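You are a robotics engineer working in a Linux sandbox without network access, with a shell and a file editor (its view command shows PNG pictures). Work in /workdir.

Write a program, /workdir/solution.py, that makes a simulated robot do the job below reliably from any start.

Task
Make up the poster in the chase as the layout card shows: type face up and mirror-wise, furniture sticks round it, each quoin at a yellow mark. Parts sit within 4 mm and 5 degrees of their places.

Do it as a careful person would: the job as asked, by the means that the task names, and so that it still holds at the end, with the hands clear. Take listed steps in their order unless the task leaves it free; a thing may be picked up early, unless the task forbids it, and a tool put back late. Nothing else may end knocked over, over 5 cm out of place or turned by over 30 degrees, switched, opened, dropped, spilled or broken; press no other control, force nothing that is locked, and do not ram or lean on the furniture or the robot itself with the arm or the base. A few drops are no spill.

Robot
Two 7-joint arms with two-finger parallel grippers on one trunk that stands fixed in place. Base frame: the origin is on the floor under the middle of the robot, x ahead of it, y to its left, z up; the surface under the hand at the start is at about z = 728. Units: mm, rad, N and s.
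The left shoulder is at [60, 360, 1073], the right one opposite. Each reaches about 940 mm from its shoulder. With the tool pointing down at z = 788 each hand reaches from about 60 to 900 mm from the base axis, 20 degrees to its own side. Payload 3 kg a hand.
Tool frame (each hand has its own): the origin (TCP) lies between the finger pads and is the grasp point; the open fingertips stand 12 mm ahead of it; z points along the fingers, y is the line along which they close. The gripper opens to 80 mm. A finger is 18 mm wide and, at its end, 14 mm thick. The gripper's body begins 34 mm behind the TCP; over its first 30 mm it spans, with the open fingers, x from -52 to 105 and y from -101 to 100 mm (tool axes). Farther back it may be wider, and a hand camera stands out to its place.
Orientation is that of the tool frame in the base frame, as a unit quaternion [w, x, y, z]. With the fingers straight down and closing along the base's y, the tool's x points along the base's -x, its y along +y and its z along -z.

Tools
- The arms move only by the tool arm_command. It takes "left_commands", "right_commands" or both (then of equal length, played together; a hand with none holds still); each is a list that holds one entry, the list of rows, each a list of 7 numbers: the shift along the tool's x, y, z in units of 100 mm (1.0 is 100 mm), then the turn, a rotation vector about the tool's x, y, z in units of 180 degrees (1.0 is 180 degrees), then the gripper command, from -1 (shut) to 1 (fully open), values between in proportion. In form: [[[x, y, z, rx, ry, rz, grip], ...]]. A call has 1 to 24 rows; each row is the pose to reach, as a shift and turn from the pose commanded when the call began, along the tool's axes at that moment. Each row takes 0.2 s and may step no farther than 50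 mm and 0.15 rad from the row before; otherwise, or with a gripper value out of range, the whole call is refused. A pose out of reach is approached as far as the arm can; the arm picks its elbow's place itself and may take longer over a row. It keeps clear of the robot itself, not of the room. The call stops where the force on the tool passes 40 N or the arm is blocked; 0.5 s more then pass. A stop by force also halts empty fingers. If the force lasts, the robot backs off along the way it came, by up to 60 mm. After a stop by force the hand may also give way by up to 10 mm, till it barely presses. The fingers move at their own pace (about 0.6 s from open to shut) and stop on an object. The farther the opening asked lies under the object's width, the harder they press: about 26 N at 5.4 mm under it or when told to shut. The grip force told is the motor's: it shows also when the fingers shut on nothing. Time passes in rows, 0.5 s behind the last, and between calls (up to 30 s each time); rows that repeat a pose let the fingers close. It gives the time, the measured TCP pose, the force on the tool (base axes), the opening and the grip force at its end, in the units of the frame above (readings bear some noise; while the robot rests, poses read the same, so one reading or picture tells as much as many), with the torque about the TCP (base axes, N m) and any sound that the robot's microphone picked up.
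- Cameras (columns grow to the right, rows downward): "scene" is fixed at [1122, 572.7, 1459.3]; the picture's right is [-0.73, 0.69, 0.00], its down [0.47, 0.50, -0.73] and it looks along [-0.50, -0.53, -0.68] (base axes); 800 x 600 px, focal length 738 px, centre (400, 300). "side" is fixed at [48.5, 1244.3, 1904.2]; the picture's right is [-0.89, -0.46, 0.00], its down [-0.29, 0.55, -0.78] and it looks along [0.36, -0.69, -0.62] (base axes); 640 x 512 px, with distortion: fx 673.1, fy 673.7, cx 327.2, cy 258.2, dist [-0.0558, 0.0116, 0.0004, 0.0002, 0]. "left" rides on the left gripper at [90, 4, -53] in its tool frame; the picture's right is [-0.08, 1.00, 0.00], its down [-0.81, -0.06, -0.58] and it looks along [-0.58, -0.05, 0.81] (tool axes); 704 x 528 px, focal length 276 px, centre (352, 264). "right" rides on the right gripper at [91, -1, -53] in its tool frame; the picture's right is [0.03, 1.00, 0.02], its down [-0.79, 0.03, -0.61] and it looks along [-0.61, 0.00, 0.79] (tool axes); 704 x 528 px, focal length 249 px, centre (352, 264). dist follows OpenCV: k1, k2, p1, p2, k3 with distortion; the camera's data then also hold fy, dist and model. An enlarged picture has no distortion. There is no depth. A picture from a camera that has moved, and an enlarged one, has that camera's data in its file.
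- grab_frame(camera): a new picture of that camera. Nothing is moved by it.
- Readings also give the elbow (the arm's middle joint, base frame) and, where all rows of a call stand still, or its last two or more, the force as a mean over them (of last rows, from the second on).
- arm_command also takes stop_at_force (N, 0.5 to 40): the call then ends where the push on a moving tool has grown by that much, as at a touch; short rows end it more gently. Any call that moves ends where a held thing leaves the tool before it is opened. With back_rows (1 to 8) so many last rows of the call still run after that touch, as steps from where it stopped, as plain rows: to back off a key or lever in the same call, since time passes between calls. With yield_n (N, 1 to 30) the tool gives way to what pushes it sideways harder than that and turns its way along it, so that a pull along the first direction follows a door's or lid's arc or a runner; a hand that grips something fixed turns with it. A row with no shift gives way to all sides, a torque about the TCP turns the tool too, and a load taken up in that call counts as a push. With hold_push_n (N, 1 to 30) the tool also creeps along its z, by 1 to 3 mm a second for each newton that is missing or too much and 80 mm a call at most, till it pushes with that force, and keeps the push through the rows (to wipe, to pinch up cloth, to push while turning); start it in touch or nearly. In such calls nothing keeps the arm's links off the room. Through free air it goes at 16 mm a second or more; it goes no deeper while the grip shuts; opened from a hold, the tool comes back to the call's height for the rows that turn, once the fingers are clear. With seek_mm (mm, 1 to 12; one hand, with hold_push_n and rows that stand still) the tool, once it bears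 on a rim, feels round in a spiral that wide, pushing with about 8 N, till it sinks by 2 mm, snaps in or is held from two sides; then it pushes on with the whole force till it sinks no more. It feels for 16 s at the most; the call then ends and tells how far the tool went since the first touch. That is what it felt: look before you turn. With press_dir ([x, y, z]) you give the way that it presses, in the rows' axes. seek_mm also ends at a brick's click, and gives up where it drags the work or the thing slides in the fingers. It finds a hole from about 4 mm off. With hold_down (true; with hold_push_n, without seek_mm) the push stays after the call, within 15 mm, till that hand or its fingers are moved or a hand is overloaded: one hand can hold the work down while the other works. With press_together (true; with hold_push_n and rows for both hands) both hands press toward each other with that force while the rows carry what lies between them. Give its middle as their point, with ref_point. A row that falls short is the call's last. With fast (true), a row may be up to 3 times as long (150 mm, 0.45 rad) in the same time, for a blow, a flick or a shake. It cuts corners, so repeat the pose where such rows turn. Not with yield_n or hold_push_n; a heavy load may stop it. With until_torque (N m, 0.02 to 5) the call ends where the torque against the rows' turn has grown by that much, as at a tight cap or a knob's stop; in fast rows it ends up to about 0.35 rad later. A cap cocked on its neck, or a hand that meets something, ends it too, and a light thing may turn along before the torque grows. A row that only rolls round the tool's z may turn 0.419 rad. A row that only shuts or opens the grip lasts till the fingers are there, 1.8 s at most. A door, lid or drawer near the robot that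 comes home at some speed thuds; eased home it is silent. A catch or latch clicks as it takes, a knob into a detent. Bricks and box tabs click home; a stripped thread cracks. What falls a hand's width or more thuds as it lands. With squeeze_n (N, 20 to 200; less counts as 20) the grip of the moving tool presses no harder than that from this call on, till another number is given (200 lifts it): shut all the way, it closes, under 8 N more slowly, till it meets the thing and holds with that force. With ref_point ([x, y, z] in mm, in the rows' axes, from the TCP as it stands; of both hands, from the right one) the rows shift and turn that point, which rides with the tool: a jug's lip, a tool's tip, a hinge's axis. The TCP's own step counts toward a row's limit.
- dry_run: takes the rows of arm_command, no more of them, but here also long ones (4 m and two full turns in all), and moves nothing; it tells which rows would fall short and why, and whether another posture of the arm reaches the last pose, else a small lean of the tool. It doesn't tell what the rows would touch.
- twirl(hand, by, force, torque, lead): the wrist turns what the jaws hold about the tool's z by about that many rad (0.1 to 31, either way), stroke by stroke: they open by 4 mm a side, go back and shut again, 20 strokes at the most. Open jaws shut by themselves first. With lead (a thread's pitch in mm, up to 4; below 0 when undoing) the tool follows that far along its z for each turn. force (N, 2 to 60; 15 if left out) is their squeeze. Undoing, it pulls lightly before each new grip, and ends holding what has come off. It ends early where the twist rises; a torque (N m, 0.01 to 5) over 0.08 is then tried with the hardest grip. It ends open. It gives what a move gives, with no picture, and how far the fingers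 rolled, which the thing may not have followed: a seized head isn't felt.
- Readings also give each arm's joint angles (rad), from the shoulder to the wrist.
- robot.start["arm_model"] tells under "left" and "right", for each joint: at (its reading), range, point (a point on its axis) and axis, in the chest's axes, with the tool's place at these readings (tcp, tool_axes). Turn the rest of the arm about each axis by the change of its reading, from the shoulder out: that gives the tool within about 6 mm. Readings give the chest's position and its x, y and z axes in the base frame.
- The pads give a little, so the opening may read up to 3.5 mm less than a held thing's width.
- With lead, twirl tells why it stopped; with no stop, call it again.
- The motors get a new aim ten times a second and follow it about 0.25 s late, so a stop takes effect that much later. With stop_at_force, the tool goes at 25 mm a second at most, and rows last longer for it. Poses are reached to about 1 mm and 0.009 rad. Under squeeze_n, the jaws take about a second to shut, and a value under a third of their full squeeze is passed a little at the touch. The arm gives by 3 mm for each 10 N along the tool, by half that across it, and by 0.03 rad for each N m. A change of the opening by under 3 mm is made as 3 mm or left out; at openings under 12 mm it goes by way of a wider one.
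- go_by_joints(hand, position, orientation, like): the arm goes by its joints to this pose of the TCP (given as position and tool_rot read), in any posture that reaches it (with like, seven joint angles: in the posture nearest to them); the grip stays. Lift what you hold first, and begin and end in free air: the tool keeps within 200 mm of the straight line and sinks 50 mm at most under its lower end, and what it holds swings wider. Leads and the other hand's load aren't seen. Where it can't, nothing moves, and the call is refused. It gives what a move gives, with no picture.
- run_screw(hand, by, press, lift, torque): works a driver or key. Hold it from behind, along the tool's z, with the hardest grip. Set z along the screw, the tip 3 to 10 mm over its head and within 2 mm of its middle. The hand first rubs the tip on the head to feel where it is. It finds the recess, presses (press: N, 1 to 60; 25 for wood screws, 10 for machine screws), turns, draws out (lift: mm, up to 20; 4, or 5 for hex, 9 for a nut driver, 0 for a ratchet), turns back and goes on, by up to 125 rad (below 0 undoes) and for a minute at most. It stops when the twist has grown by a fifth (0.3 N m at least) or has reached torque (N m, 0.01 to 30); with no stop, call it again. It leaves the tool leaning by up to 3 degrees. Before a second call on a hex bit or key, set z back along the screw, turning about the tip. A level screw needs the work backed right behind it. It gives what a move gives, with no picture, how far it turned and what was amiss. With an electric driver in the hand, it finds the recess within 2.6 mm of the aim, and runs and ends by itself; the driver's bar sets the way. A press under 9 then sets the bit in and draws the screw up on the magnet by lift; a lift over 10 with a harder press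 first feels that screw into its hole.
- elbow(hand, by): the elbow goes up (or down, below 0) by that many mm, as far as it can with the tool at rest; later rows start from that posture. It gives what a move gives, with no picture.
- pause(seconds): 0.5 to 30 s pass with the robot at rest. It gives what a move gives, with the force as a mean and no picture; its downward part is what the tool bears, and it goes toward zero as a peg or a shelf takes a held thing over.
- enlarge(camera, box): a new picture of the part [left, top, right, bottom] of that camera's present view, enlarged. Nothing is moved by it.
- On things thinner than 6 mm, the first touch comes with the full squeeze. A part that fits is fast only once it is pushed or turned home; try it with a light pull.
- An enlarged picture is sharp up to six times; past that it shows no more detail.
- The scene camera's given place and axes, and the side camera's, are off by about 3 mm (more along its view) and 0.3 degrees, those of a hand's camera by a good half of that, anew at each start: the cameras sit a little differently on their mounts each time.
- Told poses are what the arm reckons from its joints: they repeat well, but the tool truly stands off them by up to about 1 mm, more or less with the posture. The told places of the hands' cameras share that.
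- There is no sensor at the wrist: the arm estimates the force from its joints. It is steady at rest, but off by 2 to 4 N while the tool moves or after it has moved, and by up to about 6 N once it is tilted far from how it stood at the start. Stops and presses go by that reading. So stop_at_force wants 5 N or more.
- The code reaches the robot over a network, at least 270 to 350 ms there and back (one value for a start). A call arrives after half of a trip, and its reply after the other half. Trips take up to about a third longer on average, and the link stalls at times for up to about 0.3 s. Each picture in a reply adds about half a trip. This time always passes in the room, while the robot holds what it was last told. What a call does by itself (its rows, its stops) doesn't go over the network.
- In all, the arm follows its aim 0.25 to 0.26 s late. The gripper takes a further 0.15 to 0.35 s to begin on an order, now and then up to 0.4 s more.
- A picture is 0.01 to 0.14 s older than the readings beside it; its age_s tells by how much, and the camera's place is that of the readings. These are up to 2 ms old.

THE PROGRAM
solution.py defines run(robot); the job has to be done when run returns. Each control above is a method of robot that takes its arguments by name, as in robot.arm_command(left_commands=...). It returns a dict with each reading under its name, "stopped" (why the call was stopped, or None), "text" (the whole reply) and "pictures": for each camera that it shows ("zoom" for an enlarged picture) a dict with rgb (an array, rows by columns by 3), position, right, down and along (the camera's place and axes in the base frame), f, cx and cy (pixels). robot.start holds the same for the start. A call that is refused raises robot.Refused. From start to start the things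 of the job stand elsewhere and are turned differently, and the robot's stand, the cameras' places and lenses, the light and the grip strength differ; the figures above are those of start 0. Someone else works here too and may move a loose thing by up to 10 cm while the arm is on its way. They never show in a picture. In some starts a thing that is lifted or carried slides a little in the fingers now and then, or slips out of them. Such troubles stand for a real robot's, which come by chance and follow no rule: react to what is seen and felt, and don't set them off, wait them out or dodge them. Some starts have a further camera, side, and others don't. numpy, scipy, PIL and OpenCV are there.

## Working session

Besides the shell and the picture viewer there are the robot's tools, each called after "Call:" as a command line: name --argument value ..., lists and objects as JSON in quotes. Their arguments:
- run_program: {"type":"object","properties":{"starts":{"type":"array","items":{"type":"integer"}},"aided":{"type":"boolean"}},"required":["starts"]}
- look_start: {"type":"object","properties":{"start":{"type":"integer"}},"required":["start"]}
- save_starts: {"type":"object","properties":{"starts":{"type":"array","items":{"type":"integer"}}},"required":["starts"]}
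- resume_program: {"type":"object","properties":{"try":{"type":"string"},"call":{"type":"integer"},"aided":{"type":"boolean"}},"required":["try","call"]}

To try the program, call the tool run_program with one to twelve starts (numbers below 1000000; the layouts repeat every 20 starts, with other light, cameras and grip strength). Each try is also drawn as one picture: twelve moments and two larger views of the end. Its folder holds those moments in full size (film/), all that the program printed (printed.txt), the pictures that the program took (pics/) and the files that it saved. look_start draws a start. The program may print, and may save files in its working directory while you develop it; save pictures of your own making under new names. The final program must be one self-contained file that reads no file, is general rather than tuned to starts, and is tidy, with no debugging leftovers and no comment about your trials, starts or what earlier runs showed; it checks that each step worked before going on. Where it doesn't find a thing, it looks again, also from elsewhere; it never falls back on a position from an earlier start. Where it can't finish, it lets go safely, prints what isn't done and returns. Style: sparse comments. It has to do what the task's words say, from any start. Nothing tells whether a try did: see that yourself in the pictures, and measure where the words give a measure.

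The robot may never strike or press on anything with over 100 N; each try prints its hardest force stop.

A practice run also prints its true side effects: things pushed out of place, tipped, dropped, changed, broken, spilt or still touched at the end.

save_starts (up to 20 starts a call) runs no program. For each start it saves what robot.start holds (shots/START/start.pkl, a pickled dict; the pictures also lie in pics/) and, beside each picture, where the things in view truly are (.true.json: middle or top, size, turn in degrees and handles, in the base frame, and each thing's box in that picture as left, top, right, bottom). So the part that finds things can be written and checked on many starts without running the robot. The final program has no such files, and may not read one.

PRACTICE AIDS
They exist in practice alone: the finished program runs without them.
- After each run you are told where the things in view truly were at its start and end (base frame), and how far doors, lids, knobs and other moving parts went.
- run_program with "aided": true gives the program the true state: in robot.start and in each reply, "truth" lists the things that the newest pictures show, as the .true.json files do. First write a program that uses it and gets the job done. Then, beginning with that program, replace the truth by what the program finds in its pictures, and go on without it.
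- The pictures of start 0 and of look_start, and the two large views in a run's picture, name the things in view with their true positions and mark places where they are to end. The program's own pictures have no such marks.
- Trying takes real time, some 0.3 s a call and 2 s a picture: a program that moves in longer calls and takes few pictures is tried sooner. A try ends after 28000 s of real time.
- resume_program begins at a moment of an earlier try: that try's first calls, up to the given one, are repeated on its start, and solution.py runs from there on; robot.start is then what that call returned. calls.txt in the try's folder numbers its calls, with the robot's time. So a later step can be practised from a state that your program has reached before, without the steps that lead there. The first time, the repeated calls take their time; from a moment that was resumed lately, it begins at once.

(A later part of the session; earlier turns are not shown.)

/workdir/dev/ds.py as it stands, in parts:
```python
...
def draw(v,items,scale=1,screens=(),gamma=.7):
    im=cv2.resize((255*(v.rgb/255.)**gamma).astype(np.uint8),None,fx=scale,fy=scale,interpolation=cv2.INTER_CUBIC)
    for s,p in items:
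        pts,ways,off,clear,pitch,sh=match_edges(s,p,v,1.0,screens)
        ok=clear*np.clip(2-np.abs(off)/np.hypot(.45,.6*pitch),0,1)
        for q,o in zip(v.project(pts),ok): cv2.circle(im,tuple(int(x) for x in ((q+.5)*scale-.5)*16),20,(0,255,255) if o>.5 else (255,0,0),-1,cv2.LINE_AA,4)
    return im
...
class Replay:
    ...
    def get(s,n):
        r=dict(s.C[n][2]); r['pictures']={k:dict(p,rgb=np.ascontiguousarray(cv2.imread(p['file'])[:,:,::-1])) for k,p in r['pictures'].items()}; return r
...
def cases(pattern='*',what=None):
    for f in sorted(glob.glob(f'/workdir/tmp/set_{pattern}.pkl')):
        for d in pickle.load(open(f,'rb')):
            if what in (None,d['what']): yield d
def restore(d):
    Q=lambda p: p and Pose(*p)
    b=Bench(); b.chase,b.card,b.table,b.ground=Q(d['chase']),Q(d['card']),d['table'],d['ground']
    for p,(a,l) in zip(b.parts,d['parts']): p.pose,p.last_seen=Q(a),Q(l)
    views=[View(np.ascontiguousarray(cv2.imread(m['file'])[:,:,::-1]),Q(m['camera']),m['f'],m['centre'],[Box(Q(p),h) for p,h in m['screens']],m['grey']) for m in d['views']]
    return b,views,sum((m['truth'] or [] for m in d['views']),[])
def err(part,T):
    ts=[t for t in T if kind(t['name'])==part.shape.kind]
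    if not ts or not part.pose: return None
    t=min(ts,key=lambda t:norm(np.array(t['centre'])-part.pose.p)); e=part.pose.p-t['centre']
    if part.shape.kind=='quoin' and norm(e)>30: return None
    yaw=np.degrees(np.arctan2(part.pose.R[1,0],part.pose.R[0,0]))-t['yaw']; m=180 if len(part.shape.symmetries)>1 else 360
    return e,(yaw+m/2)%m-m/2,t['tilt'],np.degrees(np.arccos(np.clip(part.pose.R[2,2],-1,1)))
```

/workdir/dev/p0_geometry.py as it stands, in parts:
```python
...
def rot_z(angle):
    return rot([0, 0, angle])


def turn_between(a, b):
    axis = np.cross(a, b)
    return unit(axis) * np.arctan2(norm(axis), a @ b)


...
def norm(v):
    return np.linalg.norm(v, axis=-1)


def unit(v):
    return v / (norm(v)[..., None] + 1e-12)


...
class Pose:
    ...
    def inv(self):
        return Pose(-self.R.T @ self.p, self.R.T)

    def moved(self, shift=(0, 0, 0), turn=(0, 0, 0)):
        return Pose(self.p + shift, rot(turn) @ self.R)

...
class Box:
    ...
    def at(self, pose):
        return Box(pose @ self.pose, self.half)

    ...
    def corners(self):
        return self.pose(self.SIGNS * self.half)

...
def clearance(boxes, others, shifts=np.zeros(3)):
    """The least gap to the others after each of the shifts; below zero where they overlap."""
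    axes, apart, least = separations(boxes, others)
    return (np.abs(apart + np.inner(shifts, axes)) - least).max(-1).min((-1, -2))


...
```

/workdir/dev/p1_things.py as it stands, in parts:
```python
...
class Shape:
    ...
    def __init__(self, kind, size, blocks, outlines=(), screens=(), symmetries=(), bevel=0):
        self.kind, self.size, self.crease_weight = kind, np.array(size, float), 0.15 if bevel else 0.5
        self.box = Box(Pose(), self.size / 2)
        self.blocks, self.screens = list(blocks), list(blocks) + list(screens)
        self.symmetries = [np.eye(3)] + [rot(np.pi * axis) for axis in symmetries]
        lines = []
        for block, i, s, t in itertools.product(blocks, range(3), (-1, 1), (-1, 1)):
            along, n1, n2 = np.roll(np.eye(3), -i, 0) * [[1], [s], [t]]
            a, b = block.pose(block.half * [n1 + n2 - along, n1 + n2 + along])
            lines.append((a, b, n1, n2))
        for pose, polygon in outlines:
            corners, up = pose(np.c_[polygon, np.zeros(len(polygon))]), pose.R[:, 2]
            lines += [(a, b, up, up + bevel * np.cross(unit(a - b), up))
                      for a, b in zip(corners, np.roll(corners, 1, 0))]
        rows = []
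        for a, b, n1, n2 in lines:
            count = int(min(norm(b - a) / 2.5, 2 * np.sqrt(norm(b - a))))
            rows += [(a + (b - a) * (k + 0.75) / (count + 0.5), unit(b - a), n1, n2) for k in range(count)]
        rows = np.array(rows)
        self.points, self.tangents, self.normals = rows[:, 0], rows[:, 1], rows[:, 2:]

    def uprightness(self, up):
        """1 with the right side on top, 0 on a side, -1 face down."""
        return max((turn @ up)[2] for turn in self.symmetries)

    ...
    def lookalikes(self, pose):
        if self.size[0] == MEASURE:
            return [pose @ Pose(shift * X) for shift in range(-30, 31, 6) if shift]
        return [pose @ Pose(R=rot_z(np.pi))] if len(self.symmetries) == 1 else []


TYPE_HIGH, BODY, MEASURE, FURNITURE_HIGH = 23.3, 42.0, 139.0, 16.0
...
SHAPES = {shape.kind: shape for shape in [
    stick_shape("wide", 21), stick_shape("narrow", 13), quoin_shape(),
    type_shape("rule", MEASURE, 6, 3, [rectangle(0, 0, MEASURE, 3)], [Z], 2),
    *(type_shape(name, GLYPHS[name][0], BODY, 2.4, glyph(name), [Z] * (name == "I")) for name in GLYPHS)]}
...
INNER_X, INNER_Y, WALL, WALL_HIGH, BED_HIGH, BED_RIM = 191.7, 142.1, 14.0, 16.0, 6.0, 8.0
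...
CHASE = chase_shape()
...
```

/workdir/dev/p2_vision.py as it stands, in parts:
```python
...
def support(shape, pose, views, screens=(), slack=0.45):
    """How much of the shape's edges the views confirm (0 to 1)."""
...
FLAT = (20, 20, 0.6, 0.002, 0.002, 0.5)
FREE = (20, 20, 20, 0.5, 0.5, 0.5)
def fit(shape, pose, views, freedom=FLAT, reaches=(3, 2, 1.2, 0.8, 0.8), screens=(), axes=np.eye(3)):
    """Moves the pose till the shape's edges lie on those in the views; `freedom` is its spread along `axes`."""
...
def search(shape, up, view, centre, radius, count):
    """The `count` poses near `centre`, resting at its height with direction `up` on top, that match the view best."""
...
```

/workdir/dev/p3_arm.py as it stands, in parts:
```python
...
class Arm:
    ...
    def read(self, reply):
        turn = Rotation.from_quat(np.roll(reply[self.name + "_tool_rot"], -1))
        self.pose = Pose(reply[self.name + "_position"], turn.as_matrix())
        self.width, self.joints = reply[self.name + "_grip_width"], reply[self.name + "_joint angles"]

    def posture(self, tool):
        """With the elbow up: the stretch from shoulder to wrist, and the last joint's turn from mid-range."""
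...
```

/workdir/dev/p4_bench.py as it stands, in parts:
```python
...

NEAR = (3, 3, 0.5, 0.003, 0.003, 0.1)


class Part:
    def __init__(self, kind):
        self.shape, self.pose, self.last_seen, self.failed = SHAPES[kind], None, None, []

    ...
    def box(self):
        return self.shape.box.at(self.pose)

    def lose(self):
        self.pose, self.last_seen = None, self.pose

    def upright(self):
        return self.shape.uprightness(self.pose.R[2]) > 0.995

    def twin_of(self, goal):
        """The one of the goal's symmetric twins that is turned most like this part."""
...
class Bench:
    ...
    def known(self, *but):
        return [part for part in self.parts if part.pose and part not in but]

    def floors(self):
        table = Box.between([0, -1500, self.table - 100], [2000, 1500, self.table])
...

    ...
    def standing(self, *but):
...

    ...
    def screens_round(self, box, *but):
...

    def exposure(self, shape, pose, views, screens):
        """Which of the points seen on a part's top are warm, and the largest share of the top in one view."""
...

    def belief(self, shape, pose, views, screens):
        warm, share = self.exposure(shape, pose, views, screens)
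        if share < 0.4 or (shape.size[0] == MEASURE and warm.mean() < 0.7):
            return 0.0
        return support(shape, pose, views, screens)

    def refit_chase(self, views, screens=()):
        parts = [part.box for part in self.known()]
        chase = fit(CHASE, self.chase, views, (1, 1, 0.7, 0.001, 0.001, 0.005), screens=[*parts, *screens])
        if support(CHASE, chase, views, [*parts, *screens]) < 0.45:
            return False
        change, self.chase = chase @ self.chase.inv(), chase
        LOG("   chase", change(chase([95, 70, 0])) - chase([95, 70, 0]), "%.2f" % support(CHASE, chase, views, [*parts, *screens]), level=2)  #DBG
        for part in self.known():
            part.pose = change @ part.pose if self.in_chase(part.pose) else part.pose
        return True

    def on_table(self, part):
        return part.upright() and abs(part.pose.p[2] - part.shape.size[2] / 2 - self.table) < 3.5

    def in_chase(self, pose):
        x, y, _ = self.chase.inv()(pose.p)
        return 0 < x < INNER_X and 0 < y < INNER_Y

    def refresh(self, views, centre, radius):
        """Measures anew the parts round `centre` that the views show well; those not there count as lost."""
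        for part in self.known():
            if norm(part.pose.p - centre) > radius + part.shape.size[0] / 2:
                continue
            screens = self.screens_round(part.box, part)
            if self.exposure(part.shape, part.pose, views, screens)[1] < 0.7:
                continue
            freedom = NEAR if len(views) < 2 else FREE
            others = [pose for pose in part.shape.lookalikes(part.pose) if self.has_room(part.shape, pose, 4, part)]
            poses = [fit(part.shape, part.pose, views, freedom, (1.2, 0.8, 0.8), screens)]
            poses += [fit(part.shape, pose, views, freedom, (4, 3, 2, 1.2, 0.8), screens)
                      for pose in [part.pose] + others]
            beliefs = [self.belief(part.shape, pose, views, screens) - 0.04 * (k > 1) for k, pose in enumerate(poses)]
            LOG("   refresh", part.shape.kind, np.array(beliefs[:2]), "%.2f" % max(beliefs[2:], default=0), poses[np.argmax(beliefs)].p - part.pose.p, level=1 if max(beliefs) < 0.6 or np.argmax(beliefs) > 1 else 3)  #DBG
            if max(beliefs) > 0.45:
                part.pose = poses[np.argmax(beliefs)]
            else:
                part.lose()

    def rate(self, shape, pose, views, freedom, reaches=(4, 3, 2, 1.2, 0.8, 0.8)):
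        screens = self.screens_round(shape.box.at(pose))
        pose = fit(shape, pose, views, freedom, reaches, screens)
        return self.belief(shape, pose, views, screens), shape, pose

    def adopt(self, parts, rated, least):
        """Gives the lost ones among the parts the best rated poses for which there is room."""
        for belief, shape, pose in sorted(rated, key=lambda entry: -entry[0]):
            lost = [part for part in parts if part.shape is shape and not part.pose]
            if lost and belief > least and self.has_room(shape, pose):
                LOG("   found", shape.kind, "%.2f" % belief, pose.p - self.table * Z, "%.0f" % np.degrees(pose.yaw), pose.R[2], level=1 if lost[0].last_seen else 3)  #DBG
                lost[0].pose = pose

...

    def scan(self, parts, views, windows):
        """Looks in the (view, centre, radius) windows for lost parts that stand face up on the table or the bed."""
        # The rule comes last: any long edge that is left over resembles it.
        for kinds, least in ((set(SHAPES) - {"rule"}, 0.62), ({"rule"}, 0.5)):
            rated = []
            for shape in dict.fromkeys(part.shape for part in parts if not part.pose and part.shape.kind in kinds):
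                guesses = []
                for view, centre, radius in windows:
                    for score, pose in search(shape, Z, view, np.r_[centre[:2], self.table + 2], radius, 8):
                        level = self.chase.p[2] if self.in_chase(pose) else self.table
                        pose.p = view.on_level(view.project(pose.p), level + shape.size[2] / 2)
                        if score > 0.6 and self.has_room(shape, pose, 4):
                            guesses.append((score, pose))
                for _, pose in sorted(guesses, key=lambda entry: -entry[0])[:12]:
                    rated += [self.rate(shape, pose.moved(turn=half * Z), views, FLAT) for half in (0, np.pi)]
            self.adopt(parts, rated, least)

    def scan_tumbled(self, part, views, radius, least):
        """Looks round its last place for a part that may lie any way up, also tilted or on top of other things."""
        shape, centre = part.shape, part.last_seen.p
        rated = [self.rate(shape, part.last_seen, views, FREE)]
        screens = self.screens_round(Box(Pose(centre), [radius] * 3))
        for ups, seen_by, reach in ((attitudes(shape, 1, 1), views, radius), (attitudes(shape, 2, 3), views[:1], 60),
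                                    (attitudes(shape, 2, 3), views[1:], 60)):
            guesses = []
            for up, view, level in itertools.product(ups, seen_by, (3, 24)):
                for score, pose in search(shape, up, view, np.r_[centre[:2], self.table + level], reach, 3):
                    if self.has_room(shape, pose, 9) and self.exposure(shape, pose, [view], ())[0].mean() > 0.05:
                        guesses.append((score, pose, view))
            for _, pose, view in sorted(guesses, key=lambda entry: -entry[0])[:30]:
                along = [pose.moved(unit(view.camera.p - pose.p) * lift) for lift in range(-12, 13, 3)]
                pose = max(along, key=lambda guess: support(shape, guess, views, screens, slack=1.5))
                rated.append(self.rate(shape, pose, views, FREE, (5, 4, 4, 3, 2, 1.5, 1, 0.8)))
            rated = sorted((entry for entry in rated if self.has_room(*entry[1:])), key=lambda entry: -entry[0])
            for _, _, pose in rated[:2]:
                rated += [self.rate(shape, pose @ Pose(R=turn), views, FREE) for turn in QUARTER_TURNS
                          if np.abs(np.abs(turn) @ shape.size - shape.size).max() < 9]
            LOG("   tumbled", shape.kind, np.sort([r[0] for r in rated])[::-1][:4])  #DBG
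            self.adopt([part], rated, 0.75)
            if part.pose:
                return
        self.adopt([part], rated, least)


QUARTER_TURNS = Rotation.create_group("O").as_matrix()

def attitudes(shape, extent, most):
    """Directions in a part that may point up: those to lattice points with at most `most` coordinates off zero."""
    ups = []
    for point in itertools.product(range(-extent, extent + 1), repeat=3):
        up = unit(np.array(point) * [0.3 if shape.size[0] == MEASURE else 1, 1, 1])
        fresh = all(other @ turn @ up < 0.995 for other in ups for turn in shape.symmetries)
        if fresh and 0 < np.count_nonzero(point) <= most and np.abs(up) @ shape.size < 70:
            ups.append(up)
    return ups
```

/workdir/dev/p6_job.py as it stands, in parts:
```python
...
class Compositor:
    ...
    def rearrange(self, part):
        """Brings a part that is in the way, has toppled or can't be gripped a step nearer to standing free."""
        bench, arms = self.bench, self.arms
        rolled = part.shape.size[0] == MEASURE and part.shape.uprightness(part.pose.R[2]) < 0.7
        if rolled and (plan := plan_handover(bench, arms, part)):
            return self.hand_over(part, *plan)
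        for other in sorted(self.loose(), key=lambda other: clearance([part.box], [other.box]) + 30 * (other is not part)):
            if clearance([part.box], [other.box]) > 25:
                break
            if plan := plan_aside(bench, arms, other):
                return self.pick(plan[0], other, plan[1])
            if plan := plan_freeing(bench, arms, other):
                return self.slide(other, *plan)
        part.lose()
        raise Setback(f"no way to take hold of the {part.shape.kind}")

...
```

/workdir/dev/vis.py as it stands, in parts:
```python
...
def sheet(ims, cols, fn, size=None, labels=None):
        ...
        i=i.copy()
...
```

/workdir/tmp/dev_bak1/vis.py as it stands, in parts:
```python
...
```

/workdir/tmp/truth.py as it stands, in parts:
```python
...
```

```bash
cd /workdir && python3 - <<'EOF'
def sub(f,a,b):
    s=open(f).read(); assert s.count(a)==1,(f,a,s.count(a)); open(f,'w').write(s.replace(a,b))
f='dev/p4_bench.py'
s=open(f).read()
a=s.index('    def on_table'); b=s.index('    def rate(')
s=s[:a]+'''    def in_chase(self, pose):
        x, y, _ = self.chase.inv()(pose.p)
        return 0 < x < INNER_X and 0 < y < INNER_Y

    def settled(self, shape, pose):
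        """The nearest pose that lies flat on the table or the bed."""
        axis, level = np.abs(pose.R[2]).argmax(), self.chase.p[2] if self.in_chase(pose) else self.table
        return pose.moved((level + shape.size[axis] / 2 - pose.p[2]) * Z,
                          turn_between(pose.R[:, axis] * np.sign(pose.R[2, axis]), Z))

    def lies_flat(self, part):
        flat = part.shape.box.at(self.settled(part.shape, part.pose))
        return np.abs(flat.corners() - part.box.corners())[:, 2].max() < 2.5

    def stands(self, part):
        return self.lies_flat(part) and part.shape.uprightness(part.pose.R[2]) > 0.9

    def refresh(self, views, centre, radius):
        """Measures anew the parts round `centre` that the views show well; those not there count as lost."""
        for part in self.known():
            shape = part.shape
            if (norm(part.pose.p - centre) > radius + shape.size[0] / 2
                    or self.exposure(shape, part.pose, views, self.screens_round(part.box, part))[1] < 0.7):
                continue
            start = self.settled(shape, part.pose) if self.lies_flat(part) else part.pose
            part.lose()
            rated = [self.rate(shape, start, views, NEAR, reaches) for reaches in (CLOSE_REACH, FAR_REACH)]
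            if max(entry[0] for entry in rated) < 0.82:
                rated += [self.rate(shape, start.moved(rot_z(start.yaw + k * np.pi / 4) @ X * 3), views, NEAR, CLOSE_REACH)
                          for k in range(8)]
            rated += [self.rate(shape, pose, views, NEAR, bonus=-0.05)
                      for pose in shape.lookalikes(start) if self.has_room(shape, pose, 4)]
            self.adopt([part], rated, part.least_belief, 4)
            LOG("   refresh", shape.kind, np.array([r[0] for r in rated[:2]]), "%.2f" % max([r[0] for r in rated[2:]], default=0), part.pose and part.pose.p - start.p, level=1 if max(rated[0][0], rated[1][0]) < 0.72 else 3)  #DBG

'''+s[b:]
a=s.index('    def rate('); b=s.index('    def scan(')
s=s[:a]+'''    def rate(self, shape, pose, views, freedom, reaches=FAR_REACH, bonus=0.0):
        screens = self.screens_round(shape.box.at(pose))
        pose = fit(shape, pose, views, freedom, reaches, screens)
        return self.belief(shape, pose, views, screens) + bonus, shape, pose

    def adopt(self, parts, rated, least, overlap=2.0):
        """Gives the lost ones among the parts the best rated poses for which there is room."""
        for belief, shape, pose in sorted(rated, key=lambda entry: -entry[0]):
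            lost = [part for part in parts if part.shape is shape and not part.pose]
            if lost and belief > least and self.has_room(shape, pose, overlap):
                lost[0].pose = pose
                lost[0].belief = belief  #DBG

    def has_room(self, shape, pose, overlap=2.0):
        return clearance([shape.box.at(pose)], self.floors() + self.standing()) > -overlap

'''+s[b:]
a=s.index('    def scan_tumbled'); b=s.index('QUARTER_TURNS = ')
s=s[:a]+'''    def scan_tumbled(self, part, views, least):
        """Looks round its last place for a part that may lie any way up, also tilted or on top of other things."""
        def weigh(pose):
            # Lying flat is likelier than lying tilted, and a bare side is more easily matched than the face.
            bonus = 0.07 * shape.uprightness(pose.R[2]) - 0.06
            free = self.rate(shape, pose, views, FREE, (5, 4, 4, 3, 2, 1.5, 1, 0.8), bonus)
            flat = self.rate(shape, self.settled(shape, free[2]), views, FLAT, CLOSE_REACH, bonus + 0.06)
            return [entry for entry in (free, flat) if self.has_room(*entry[1:], 2.5)]

        shape, centre = part.shape, part.last_seen.p
        screens, rated = self.screens_round(Box(Pose(centre), [130] * 3)), weigh(part.last_seen)
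        for ups, seen_by, radius in ((attitudes(shape, 1, 1), views, 130), (attitudes(shape, 2, 3), views[:1], 60),
                                     (attitudes(shape, 2, 3), views[1:], 60)):
            guesses = []
            for up, view, level in itertools.product(ups, seen_by, (3, 24)):
                for score, pose in search(shape, up, view, np.r_[centre[:2], self.table + level], radius, 4):
                    if self.has_room(shape, pose, 9) and self.exposure(shape, pose, [view], ())[0].any():
                        guesses.append((score, pose, view))
            for _, pose, view in sorted(guesses, key=lambda entry: -entry[0])[:30]:
                along = [pose.moved(unit(view.camera.p - pose.p) * lift) for lift in range(-12, 13, 3)]
                rated += weigh(max(along, key=lambda guess: support(shape, guess, views, screens, slack=1.5)))
            for (_, _, pose), turn in itertools.product(sorted(rated, key=lambda entry: -entry[0])[:2], QUARTER_TURNS):
                if np.abs(np.abs(turn) @ shape.size - shape.size).max() < 9:
                    rated += weigh(pose @ Pose(R=turn))
            LOG("   tumbled", shape.kind, np.sort([r[0] for r in rated])[::-1][:4], level=2)  #DBG
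            self.adopt([part], rated, 0.76, 2.5)
            if part.pose:
                return
        self.adopt([part], rated, least, 2.5)


'''+s[b:]
open(f,'w').write(s)
sub(f,'''    def upright(self):
        return self.shape.uprightness(self.pose.R[2]) > 0.995

''','')
sub(f,'''        self.shape, self.pose, self.last_seen, self.failed = SHAPES[kind], None, None, []''','''        self.shape, self.pose, self.last_seen = SHAPES[kind], None, None
        self.failed, self.least_belief = [], 0.68''')
sub(f,'NEAR = (3, 3, 0.5, 0.003, 0.003, 0.1)\n','NEAR = (3, 3, 0.6, 0.003, 0.003, 0.1)\nCLOSE_REACH, FAR_REACH = (1.8, 1.2, 0.8, 0.8), (4, 3, 2, 1.2, 0.8, 0.8)\n')
EOF
cat > tmp/e1.py <<'EOF'
exec(open('dev/ds.py').read())
def LOG(*a,level=1): pass
B=collections.defaultdict(list); t0=time.time(); k=0
for d in cases(sys.argv[1],'refresh'):
    b,V,T=restore(d); before={p:p.pose for p in b.known()}; e0={p:err(p,T) for p in b.known()}
    b.refresh(V,d['centre'],d['radius']); k+=1
    for p,q in before.items():
        if p.pose is q: continue
        e=err(p,T)
        if not p.pose: print(d['run'],d['n'],len(V),p.shape.kind,'LOST; was off',e0[p] and (e0[p][0],np.round(e0[p][1:])))
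        else:
            B[p.shape.kind].append(p.belief)
            if p.belief<.74 or e and (norm(e[0])>2.3 or abs(e[1])>2.5): print(d['run'],d['n'],len(V),p.shape.kind,'%.2f'%p.belief,e and e[0],e and np.round(e[1:]))
for n,v in B.items(): print(n,len(v),np.percentile(v,[0,5,50]))
print((time.time()-t0)/k)
EOF
export OMP_NUM_THREADS=1 OPENBLAS_NUM_THREADS=1; python3 tmp/e1.py '009*' | sed 's/array//g'
```

```text
009_start0 309 1 rule 0.81 [-1.72 -2.29 -1.43] [-0.  0.  0.]
009_start0 330 3 rule 0.81 [-3.3  -1.47  0.99] [-0.  0.  0.]
009_start0 330 3 I LOST; was off (([ 0.52, -1.26,  0.91]), ([-1.,  0.,  0.]))
009_start0 330 3 R 0.71 [ 0.47 -0.65  0.41] [-1.  0.  0.]
009_start0 444 1 wide 0.82 [-2.75  0.45 -0.04] [-0.  0.  0.]
009_start0 451 1 wide 0.69 [ 1.3  -0.02  0.51] [-0.  0.  0.]
009_start0 458 1 rule 0.74 [ 0.3  -0.65  0.19] [-0.  0.  0.]
009_start0 465 1 rule 0.73 [ 0.4  -1.18  0.19] [0. 0. 0.]
009_start0 489 3 narrow 0.77 [-0.28 -3.06  0.14] [-0.  0.  0.]
009_start0 489 3 rule 0.81 [ 0.29 -4.58  0.54] [-0.  0.  0.]
009_start0 489 3 I 0.80 [-0.8  -0.51 -0.46] [ -3.   0. 180.]
009_start0 501 3 I 0.74 [-1.04 -0.47 -0.05] [ -3.   0. 180.]
009_start0 507 3 I 0.71 [-1.13 -0.27  0.01] [ -3.   0. 180.]
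009_start0 514 1 wide LOST; was off (([-0.31, -1.52,  2.07]), ([-0.,  0.,  6.]))
009_start0 514 1 I 0.74 [-1.51 -1.98  0.33] [ -3.   0. 180.]
009_start0 520 3 I LOST; was off (([-1.05, -2.56, -0.43]), ([ -1.,   0., 178.]))
009_start0 526 3 wide 0.82 [-0.3  -0.05  2.65] [ 0.  0. 10.]
009_start0 536 3 wide 0.86 [-0.09 -0.21  2.29] [-0.  0.  8.]
009_start0 536 3 rule 0.79 [-3.03  0.1   1.01] [-0.  0.  0.]
009_start0 536 3 I LOST; was off (([-1.13, -1.65,  0.53]), ([ -0.,   0., 176.]))
009_start0 536 3 R 0.73 [0.31 0.27 1.06] [0. 0. 0.]
009_start0 542 3 I 0.73 [-0.97 -1.19  0.17] [ -0.   0. 180.]
009_start0 548 3 I 0.73 [-1.16 -1.18  0.14] [  0.   0. 180.]
009_start0 554 3 rule 0.79 [0.02 2.61 0.52] [-0.  0.  0.]
009_start1 77 1 wide 0.80 [-0.69  2.55  0.33] [-1.  0.  0.]
009_start1 117 1 I LOST; was off (([-24.92,  81.37,   0.68]), ([2., 0., 0.]))
009_start1 190 1 rule 0.70 [-0.17 -3.17  0.37] [-0.  0.  0.]
009_start1 280 3 A 0.90 [ 0.19  0.53 -0.82] [180.   0. 180.]
009_start1 288 1 A 0.79 [-0.35  0.94 -1.41] [-179.    0.  180.]
009_start1 302 1 A LOST; was off (([-4.22, -4.62,  2.92]), ([  1.,  90., 107.]))
009_start1 314 3 A 0.87 [ 0.77 -0.29  1.01] [164.  90.  90.]
009_start1 331 1 A 0.68 [-2.64 -1.41  4.78] [-0.  0. 17.]
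009_start1 338 3 A LOST; was off (([-2.61, -1.43,  4.76]), ([-0.,  0., 17.]))
009_start1 377 3 I 0.74 [-0.23 -0.1   0.7 ] [-0.  0.  0.]
009_start1 418 1 S LOST; was off (([-23.69,   3.11,  -0.33]), ([178.,   0.,   0.]))
009_start1 451 3 quoin 0.74 None None
009_start1 457 3 rule 0.74 [-1.38  0.52  0.59] [-1.  0.  0.]
009_start1 474 1 rule 0.85 [-1.87  1.42 -0.18] [-1.  0.  0.]
009_start1 484 1 rule 0.83 [2.66 0.36 0.39] [-0.  0.  0.]
009_start3 44 1 wide 0.93 [1.49 2.51 0.1 ] [0. 0. 0.]
009_start3 216 1 rule 0.82 [ 1.3   3.2  -0.38] [-0.  0.  0.]
009_start3 232 1 rule 0.88 [0.45 3.51 0.09] [-1.  0.  0.]
009_start3 404 3 rule 0.81 [-2.61 -0.44  0.99] [-1.  0.  0.]
009_start3 419 1 rule 0.72 [ 0.53 -1.68 -0.08] [-0.  0.  0.]
009_start3 435 1 rule LOST; was off (([-0.82, -0.35,  1.12]), ([-0.,  0.,  7.]))
009_start3 442 1 rule 0.73 [ 0.34  1.34 -0.29] [-0.  0.  0.]
009_start3 442 1 wide 0.86 [ 0.71  3.59 -0.12] [-0.  0.  0.]
009_start3 449 1 rule 0.69 [0.56 1.33 0.12] [-1.  0.  0.]
009_start3 449 1 T 0.88 [0.04 2.37 0.17] [-0.  0.  0.]
009_start3 463 1 T 0.88 [-0.27  2.47 -0.29] [-0.  0.  0.]
009_start3 463 1 star 0.82 [-0.8   2.23 -0.44] [-0.  0.  0.]
009_start3 477 1 rule 0.74 [-0.51  3.77 -0.1 ] [-1.  0.  0.]
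009_start3 477 1 T 0.89 [-0.28  2.44  0.03] [-0.  0.  0.]
009_start3 505 1 rule LOST; was off (([-0.55,  0.13,  0.99]), ([-1.,  0.,  7.]))
009_start3 505 1 N 0.89 [-0.27  2.3   0.06] [-0.  0.  0.]
009_start3 512 1 rule LOST; was off (([-0.82,  0.36,  0.8 ]), ([-1.,  0.,  7.]))
009_start3 539 1 rule 0.74 [ 0.73 -2.24 -0.15] [-1.  0.  0.]
009_start3 546 1 rule 0.71 [-0.02  1.99 -0.17] [-1.  0.  0.]
009_start3 546 1 N 0.90 [-0.35  2.44 -0.11] [-0.  0.  0.]
009_start3 556 3 rule 0.69 [1.2  1.33 0.09] [-0.  0.  0.]
009_start4 96 1 wide 0.87 [0.36 2.08 1.31] [-0.  0.  0.]
009_start4 134 1 wide 0.78 [ 1.59 -2.7  -0.65] [-0.  0.  0.]
009_start4 134 1 I LOST; was off (([-6.02, 18.97,  4.38]), ([ 1., 90.,  0.]))
009_start4 190 3 I LOST; was off (([-7.59, 22.3 ,  4.28]), ([17., 90.,  0.]))
009_start4 196 3 I 0.77 [ 0.18 -0.42  1.39] [29. 90. 90.]
009_start4 199 1 I 0.90 [-0.15 -0.84  0.65] [17. 90. 90.]
009_start4 212 3 I 0.76 [ 0.25 -0.35  1.41] [-35.  90.  90.]
009_start4 218 3 I 0.76 [ 0.33 -0.3   1.25] [-87.  90.  90.]
009_start4 221 1 I 0.80 [ 0.07 -0.6   0.44] [-7. 90. 90.]
009_start4 235 1 I 0.80 [-0.56  0.15  0.07] [-75.  90.  90.]
009_start4 242 3 I 0.86 [-0.31  0.37  1.37] [ 4. 90. 90.]
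009_start4 245 1 I 0.94 [-0.58  1.89  0.86] [-11.  90.  90.]
009_start4 259 1 I LOST; was off (([ 2.48, -1.6 ,  2.55]), ([ 0.,  0., 24.]))
009_start4 327 1 rule 0.80 [-3.55  0.35 -0.23] [-0.  0.  0.]
009_start4 344 1 rule 0.87 [ 0.35 -2.78 -0.75] [-0.  0.  0.]
009_start4 382 1 rule 0.83 [-0.73  2.21  0.11] [-0.  0.  0.]
009_start4 402 1 wide 0.92 [0.33 2.27 2.92] [0. 0. 1.]
009_start4 423 1 wide 0.81 [-0.02  0.84  2.4 ] [-0.  0.  1.]
009_start4 443 1 wide 0.91 [-0.11  2.17  3.49] [0. 0. 1.]
009_start4 461 1 wide 0.88 [-2.22  1.37  2.92] [0. 0. 1.]
009_start4 461 1 rule 0.86 [-3.8   1.12 -0.28] [0. 0. 0.]
009_start4 461 1 I LOST; was off (([-0.36,  1.27,  1.07]), ([0., 0., 0.]))
009_start4 478 1 I 0.89 [-0.15  2.96  0.74] [0. 0. 0.]
009_start4 478 1 R 0.94 [-0.52  2.45  1.34] [0. 0. 0.]
009_start4 478 1 P 0.94 [-0.22  1.9   1.43] [0. 0. 0.]
009_start4 478 1 A 0.91 [-0.7   2.24  0.84] [1. 0. 0.]
009_start4 506 1 I 0.89 [-0.39  3.52  0.4 ] [0. 0. 0.]
009_start4 506 1 R 0.88 [-0.75  3.1   0.46] [0. 0. 0.]
009_start4 506 1 P 0.89 [0.42 2.46 0.36] [0. 0. 0.]
009_start4 506 1 A 0.91 [-0.84  2.66  0.45] [-0.  0.  0.]
009_start4 506 1 S 0.89 [-0.81  2.23  0.5 ] [-0.  0.  0.]
009_start4 536 1 I 0.91 [0.13 2.23 0.67] [0. 0. 0.]
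009_start4 546 3 narrow 0.74 [0.52 0.45 1.04] [-0.  0.  0.]
009_start4 552 3 I 0.72 [0.75 1.48 0.86] [-0.  0.  0.]
009_start4 552 3 P 0.71 [0.8  0.7  0.96] [-0.  0.  0.]
009_start4 552 3 star 0.74 [-0.56 -0.05  1.52] [-0.  0.  0.]
009_start4 552 3 E 0.71 [0.29 0.4  0.92] [0. 0. 0.]
009_start4 552 3 L 0.74 [0.68 0.97 0.6 ] [1. 0. 0.]
009_start4 552 3 wide 0.69 [-0.27 -0.71  2.76] [-0.  0.  0.]
009_start4 563 3 rule 0.75 [-2.54 -1.06  0.84] [-0.  0.  0.]
009_start4 563 3 I 0.68 [0.78 0.63 0.02] [-1.  0.  0.]
009_start4 563 3 L 0.70 [ 0.68  0.39 -0.37] [1. 0. 0.]
009_start4 600 1 narrow 0.72 [0.09 1.06 1.13] [-0.  0.  0.]
009_start4 600 1 N 0.85 [-0.72  2.47  0.89] [-0.  0.  0.]
009_start4 600 1 I 0.86 [0.11 2.53 0.87] [0. 0. 0.]
009_start4 600 1 R 0.86 [-0.3   2.53  0.77] [0. 0. 0.]
009_start4 600 1 A 0.77 [-0.5   2.26  0.73] [0. 0. 0.]
narrow 116 [0.72 0.79 0.87]
rule 90 [0.69 0.72 0.82]
wide 218 [0.69 0.79 0.87]
N 125 [0.79 0.82 0.89]
T 108 [0.76 0.79 0.88]
R 112 [0.71 0.79 0.89]
P 84 [0.71 0.77 0.87]
E 86 [0.71 0.81 0.88]
I 120 [0.68 0.74 0.86]
S 67 [0.76 0.81 0.86]
star 84 [0.74 0.79 0.85]
L 86 [0.7  0.77 0.86]
A 91 [0.68 0.78 0.88]
quoin 83 [0.74 0.79 0.86]
0.505926335006334
```

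```bash
cd /workdir && cat > dev/ed.py <<'EOF'
def sub(f,a,b):
    f=f if '/' in f else __import__('glob').glob(f'/workdir/dev/{f}_*.py')[0]
    s=open(f).read(); assert s.count(a)==1,(f,a,s.count(a)); open(f,'w').write(s.replace(a,b))
def between(f,a,b,new):
    f=f if '/' in f else __import__('glob').glob(f'/workdir/dev/{f}_*.py')[0]
    s=open(f).read(); assert s.count(a)==1,(f,a,s.count(a)); i=s.index(a); j=s.index(b,i+1); open(f,'w').write(s[:i]+new+s[j:])
EOF
python3 - <<'EOF'
exec(open('dev/ed.py').read())
sub('p1','''        rows = []
''','''        rows, spacing = [], 1 if self.long else 2.5
''')
sub('p1','norm(b - a) / 2.5','norm(b - a) / spacing')
sub('p1','self.box = Box(Pose(), self.size / 2)','self.box, self.long = Box(Pose(), self.size / 2), size[0] > 5 * size[1]')
sub('p1','if self.size[0] == MEASURE:','if self.long:')
sub('p1','range(-30, 31, 6) if shift','range(-28, 29, 7) if shift')
sub('p4','(shape.size[0] == MEASURE and warm','(shape.long and warm')
sub('p4','0.3 if shape.size[0] == MEASURE else 1','0.3 if shape.long else 1')
sub('p6','part.shape.size[0] == MEASURE and','part.shape.long and')
sub('p4','if self.has_room(shape, pose, 4)]\n            self.adopt','if self.has_room(shape, pose)]\n            self.adopt')
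between('p4','    def refit_chase','    def in_chase','''    def chase_in(self, views, screens=()):
        screens = [*screens, *(part.box for part in self.known())]
        chase = fit(CHASE, self.chase, views, (1, 1, 0.7, 0.001, 0.001, 0.005), screens=screens)
        LOG("   chase", chase([95, 70, 0]) - self.chase([95, 70, 0]), "%.2f" % support(CHASE, chase, views, screens), level=2)  #DBG
        return chase if support(CHASE, chase, views, screens) > 0.45 else None

    def refit_chase(self, view, screens=()):
        """Shifts the chase, and all in it, to where this hand sees it in its present posture."""
        chase = self.chase_in([view], screens)
        if chase:
            for part in self.known():
                part.pose = chase @ self.chase.inv() @ part.pose if self.in_chase(part.pose) else part.pose
            self.chase = chase
        return bool(chase)

    def align(self, views):
        """Makes the views agree with each other on the chase; false if none shows it where it was."""
        seen = [self.chase_in([view]) for view in views]
        for view, chase in zip(views, seen):
            view.camera = self.chase @ chase.inv() @ view.camera if chase else view.camera
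        return any(seen)

''')
EOF
sed -i "s/    b.refresh(V,d/    if len(V)>1 and norm(d['centre']-b.chase([95,70,0]))<150: b.align(V)\n    b.refresh(V,d/" tmp/e1.py
sed -i "s/^    b,V,T=restore(d);/    if d['n']>dict(zip('0134',(423,409,404,497))).get(d['run'][-1] if d['run'][:3]=='009' else '',1e9): continue\n    b,V,T=restore(d);/" tmp/e1.py
cat > tmp/e2.py <<'EOF'
exec(open('dev/ds.py').read())
def LOG(*a,level=1): pass
rng=np.random.default_rng(int(sys.argv[2]))
for d in cases(sys.argv[1]):
    if len(d['views'])<2: continue
    if d['n']>dict(zip('0134',(423,409,404,497))).get(d['run'][-1] if d['run'][:3]=='009' else '',1e9): continue
    b,V,T=restore(d)
    if d['what']=='refresh':
        c=[p for p in b.known() if norm(p.pose.p-d['centre'])<80]
        if not c: continue
        p=c[rng.integers(len(c))]; p.lose(); p.last_seen=p.last_seen.moved([*rng.normal(0,20,2),30],rng.normal()*Z)
    else: p=b.parts[d['part']]
    if norm(p.last_seen.p-b.chase([95,70,0]))<150: b.align(V)
    t0=time.time(); b.scan_tumbled(p,V,.66); e=err(p,T)
    print(d['run'],d['n'],d['what'][:3],p.shape.kind,p.pose and '%.2f'%p.belief,e and e[0],e and np.round(e[1:]),'%.0fs'%(time.time()-t0),flush=True)
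EOF
export OMP_NUM_THREADS=1 OPENBLAS_NUM_THREADS=1; python3 tmp/e2.py '009*' 0 > tmp/o2.txt 2>&1 & python3 tmp/e1.py '009*' | sed 's/array//g'; wait; cat tmp/o2.txt
```

```text
009_start0 176 1 rule 0.83 [ 0.43 -4.37  0.22] [0. 0. 0.]
009_start0 330 3 I 0.69 [ 0.45 -0.98  0.09] [-1.  0.  0.]
009_start0 330 3 P 0.74 [ 1.07 -1.11  0.12] [0. 0. 0.]
009_start1 77 1 wide 0.78 [-0.69  2.54  0.41] [-1.  0.  0.]
009_start1 117 1 I LOST; was off (([-24.92,  81.37,   0.68]), ([2., 0., 0.]))
009_start1 190 1 rule LOST; was off (([-0.32,  0.36,  0.79]), ([-0.,  0.,  0.]))
009_start1 280 3 A 0.90 [ 0.19  0.53 -0.82] [180.   0. 180.]
009_start1 286 3 I 0.73 [ 0.06 -0.15  0.68] [-0.  0.  0.]
009_start1 288 1 A 0.79 [-0.35  0.94 -1.41] [-179.    0.  180.]
009_start1 302 1 A LOST; was off (([-4.22, -4.62,  2.92]), ([  1.,  90., 107.]))
009_start1 314 3 A 0.87 [ 0.77 -0.29  1.01] [164.  90.  90.]
009_start1 331 1 A 0.68 [-2.64 -1.41  4.78] [-0.  0. 17.]
009_start1 338 3 A LOST; was off (([-2.61, -1.43,  4.76]), ([-0.,  0., 17.]))
009_start3 44 1 wide 0.93 [1.44 2.49 0.15] [0. 0. 0.]
009_start3 59 1 wide 0.79 [-2.88  0.8   0.31] [-0.  0.  0.]
009_start3 216 1 rule 0.80 [ 1.4   3.37 -0.5 ] [-0.  0.  0.]
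009_start3 232 1 rule 0.83 [0.45 3.48 0.08] [-1.  0.  0.]
009_start4 96 1 wide 0.87 [0.36 2.08 1.31] [-0.  0.  0.]
009_start4 134 1 I LOST; was off (([-6.02, 18.97,  4.38]), ([ 1., 90.,  0.]))
009_start4 190 3 I LOST; was off (([-7.59, 22.3 ,  4.28]), ([17., 90.,  0.]))
009_start4 196 3 I 0.78 [ 0.55 -0.53  0.95] [65. 90. 90.]
009_start4 199 1 I 0.90 [-0.15 -0.84  0.65] [17. 90. 90.]
009_start4 212 3 I 0.76 [ 0.54 -0.47  1.01] [-32.  90.  90.]
009_start4 218 3 I 0.77 [ 0.61 -0.32  0.92] [-66.  90.  90.]
009_start4 221 1 I 0.80 [ 0.07 -0.6   0.44] [-7. 90. 90.]
009_start4 235 1 I 0.80 [-0.56  0.15  0.07] [-75.  90.  90.]
009_start4 242 3 I 0.86 [-0.31  0.37  1.37] [ 4. 90. 90.]
009_start4 245 1 I 0.94 [-0.58  1.89  0.86] [-11.  90.  90.]
009_start4 259 1 I LOST; was off (([ 2.48, -1.6 ,  2.55]), ([ 0.,  0., 24.]))
009_start4 327 1 rule 0.75 [-3.46  0.38 -0.32] [-0.  0.  0.]
009_start4 344 1 rule 0.84 [ 0.33 -2.73 -0.93] [-0.  0.  0.]
009_start4 402 1 wide 0.92 [0.33 2.27 2.91] [0. 0. 1.]
009_start4 423 1 wide 0.82 [-0.02  0.84  2.4 ] [-0.  0.  1.]
009_start4 443 1 wide 0.91 [-0.11  2.17  3.49] [0. 0. 1.]
009_start4 461 1 wide 0.88 [-2.21  1.33  2.92] [0. 0. 1.]
009_start4 461 1 rule 0.85 [-3.81  1.24 -0.34] [0. 0. 0.]
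009_start4 461 1 I LOST; was off (([-0.36,  1.27,  1.07]), ([0., 0., 0.]))
009_start4 478 1 I 0.89 [-0.15  2.96  0.74] [0. 0. 0.]
009_start4 478 1 R 0.94 [-0.52  2.45  1.34] [0. 0. 0.]
009_start4 478 1 P 0.94 [-0.22  1.9   1.43] [0. 0. 0.]
009_start4 478 1 A 0.91 [-0.7   2.24  0.84] [1. 0. 0.]
narrow 37 [0.82 0.84 0.91]
rule 40 [0.75 0.77 0.85]
wide 119 [0.78 0.8  0.88]
N 67 [0.83 0.85 0.91]
T 57 [0.78 0.82 0.89]
R 56 [0.74 0.8  0.91]
P 38 [0.74 0.82 0.9 ]
E 36 [0.83 0.86 0.9 ]
I 64 [0.69 0.76 0.88]
S 27 [0.83 0.84 0.89]
star 37 [0.79 0.82 0.89]
L 32 [0.79 0.8  0.89]
A 38 [0.68 0.8  0.91]
quoin 17 [0.82 0.82 0.87]
0.251256057585793
009_start0 324 sca narrow 0.92 [ 0.25 -0.44  1.66] [ 0. 90. 90.] 4s
009_start0 324 ref narrow 0.92 [ 0.25 -0.44  1.66] [ 0. 90. 90.] 3s
009_start0 330 ref wide 0.92 [ 1.11 -0.6   0.62] [ -0.   0. 180.] 5s
009_start0 366 ref narrow 1.01 [ 0.01 -1.05  0.71] [ -0.   0. 180.] 4s
009_start0 423 ref wide 0.95 [ 0.77 -0.15  0.83] [-0.  0.  0.] 5s
009_start1 124 sca I 0.97 [0.09 0.37 1.12] [0. 0. 0.] 4s
009_start1 124 ref star 0.99 [0.53 0.58 1.02] [0. 0. 0.] 6s
009_start1 130 ref wide 0.97 [0.8  0.14 1.26] [ -0.   0. 180.] 4s
009_start1 280 sca A 0.96 [0.26 0.56 0.99] [0. 0. 0.] 6s
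009_start1 280 ref A 0.96 [0.26 0.56 0.99] [0. 0. 0.] 6s
009_start1 286 ref E 0.93 [0.31 0.8  0.46] [-1.  0.  0.] 7s
009_start1 314 sca A 0.87 [ 0.77 -0.28  1.  ] [164.  90.  90.] 6s
009_start1 314 ref A 0.87 [ 0.77 -0.28  1.  ] [164.  90.  90.] 6s
009_start1 338 ref A 1.00 [0.55 0.75 0.93] [-0.  0.  0.] 5s
009_start1 371 sca S 0.97 [ 0.09 -0.12  0.58] [-0.  0.  0.] 5s
009_start1 371 ref S 0.97 [ 0.09 -0.12  0.58] [-0.  0.  0.] 6s
009_start1 377 ref I 0.81 [ 0.16 -0.72  0.32] [-1.  0.  4.] 5s
009_start3 113 sca N 1.01 [ 0.59 -0.2   0.59] [1. 0. 0.] 5s
009_start3 113 ref quoin 0.90 [ 0.97 -0.48  0.12] [0. 0. 0.] 4s
009_start3 119 ref wide 1.01 [ 0.7  -0.28  0.28] [  1.   0. 180.] 3s
009_start3 171 sca R 0.97 [ 0.27 -0.08 -0.42] [0. 0. 0.] 5s
009_start3 171 ref T 0.85 [ 1.02 -0.13 -0.57] [-0.  0.  0.] 5s
009_start3 177 ref N 0.92 [0.96 0.6  0.01] [-0.  0.  0.] 6s
009_start3 404 ref wide 0.94 [ 0.7  -0.22  0.42] [ -1.   0. 180.] 5s
009_start4 184 ref R 1.01 [-0.04 -0.35  1.04] [0. 0. 0.] 6s
009_start4 190 ref I 0.75 [ 0.53 -0.53  0.97] [25. 90. 90.] 22s
009_start4 196 sca I 0.78 [ 0.55 -0.5   0.93] [60. 90. 90.] 4s
009_start4 196 ref wide 0.91 [ 0.5  -0.5   0.93] [ -0.   0. 180.] 4s
009_start4 212 sca I 0.79 [ 0.55 -0.5   1.04] [-31.  90.  90.] 11s
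009_start4 212 ref I 0.79 [ 0.55 -0.5   1.04] [-31.  90.  90.] 11s
009_start4 218 ref wide 0.94 [0.54 0.19 0.91] [ -0.   0. 180.] 4s
009_start4 242 ref I 0.86 [-0.32  0.39  1.33] [ 6. 90. 90.] 4s
009_start4 266 ref I 0.96 [0.69 1.24 1.17] [0. 0. 0.] 4s
```

```bash
cd /workdir && cat > tmp/e3.py <<'EOF'
exec(open('dev/ds.py').read())
def LOG(*a,level=1): 
    if a[1]==K: print(*a)
ims=[];lab=[]
for a in sys.argv[1:]:
    run,n,K=a.split(':')
    d=[d for d in cases(run,'refresh') if d['n']==int(n)][0]
    b,V,T=restore(d); p=min((p for p in b.known() if p.shape.kind==K),key=lambda p:norm(p.pose.p-d['centre']))
    b.refresh(V,d['centre'],d['radius']); q=p.pose or p.last_seen
    ims.append(draw(V[0],[(p.shape,q)],1,b.screens_round(p.shape.box.at(q),p))); lab.append(a)
sheet(ims,2,'tmp/a.png',labels=lab)
EOF
python3 tmp/e3.py 009_start0:176:rule 009_start3:216:rule 009_start1:190:rule 009_start4:461:I
```

```text
   refresh rule [0.8 0.8] 0.83 [ 0.44 -3.72 -0.01]
   refresh rule [0.74 0.74] 0.80 [ 1.31  2.82 -0.21]
   refresh rule [0.65 0.65] 0.65 None
   refresh I [0.68 0.59] 0.65 None
```

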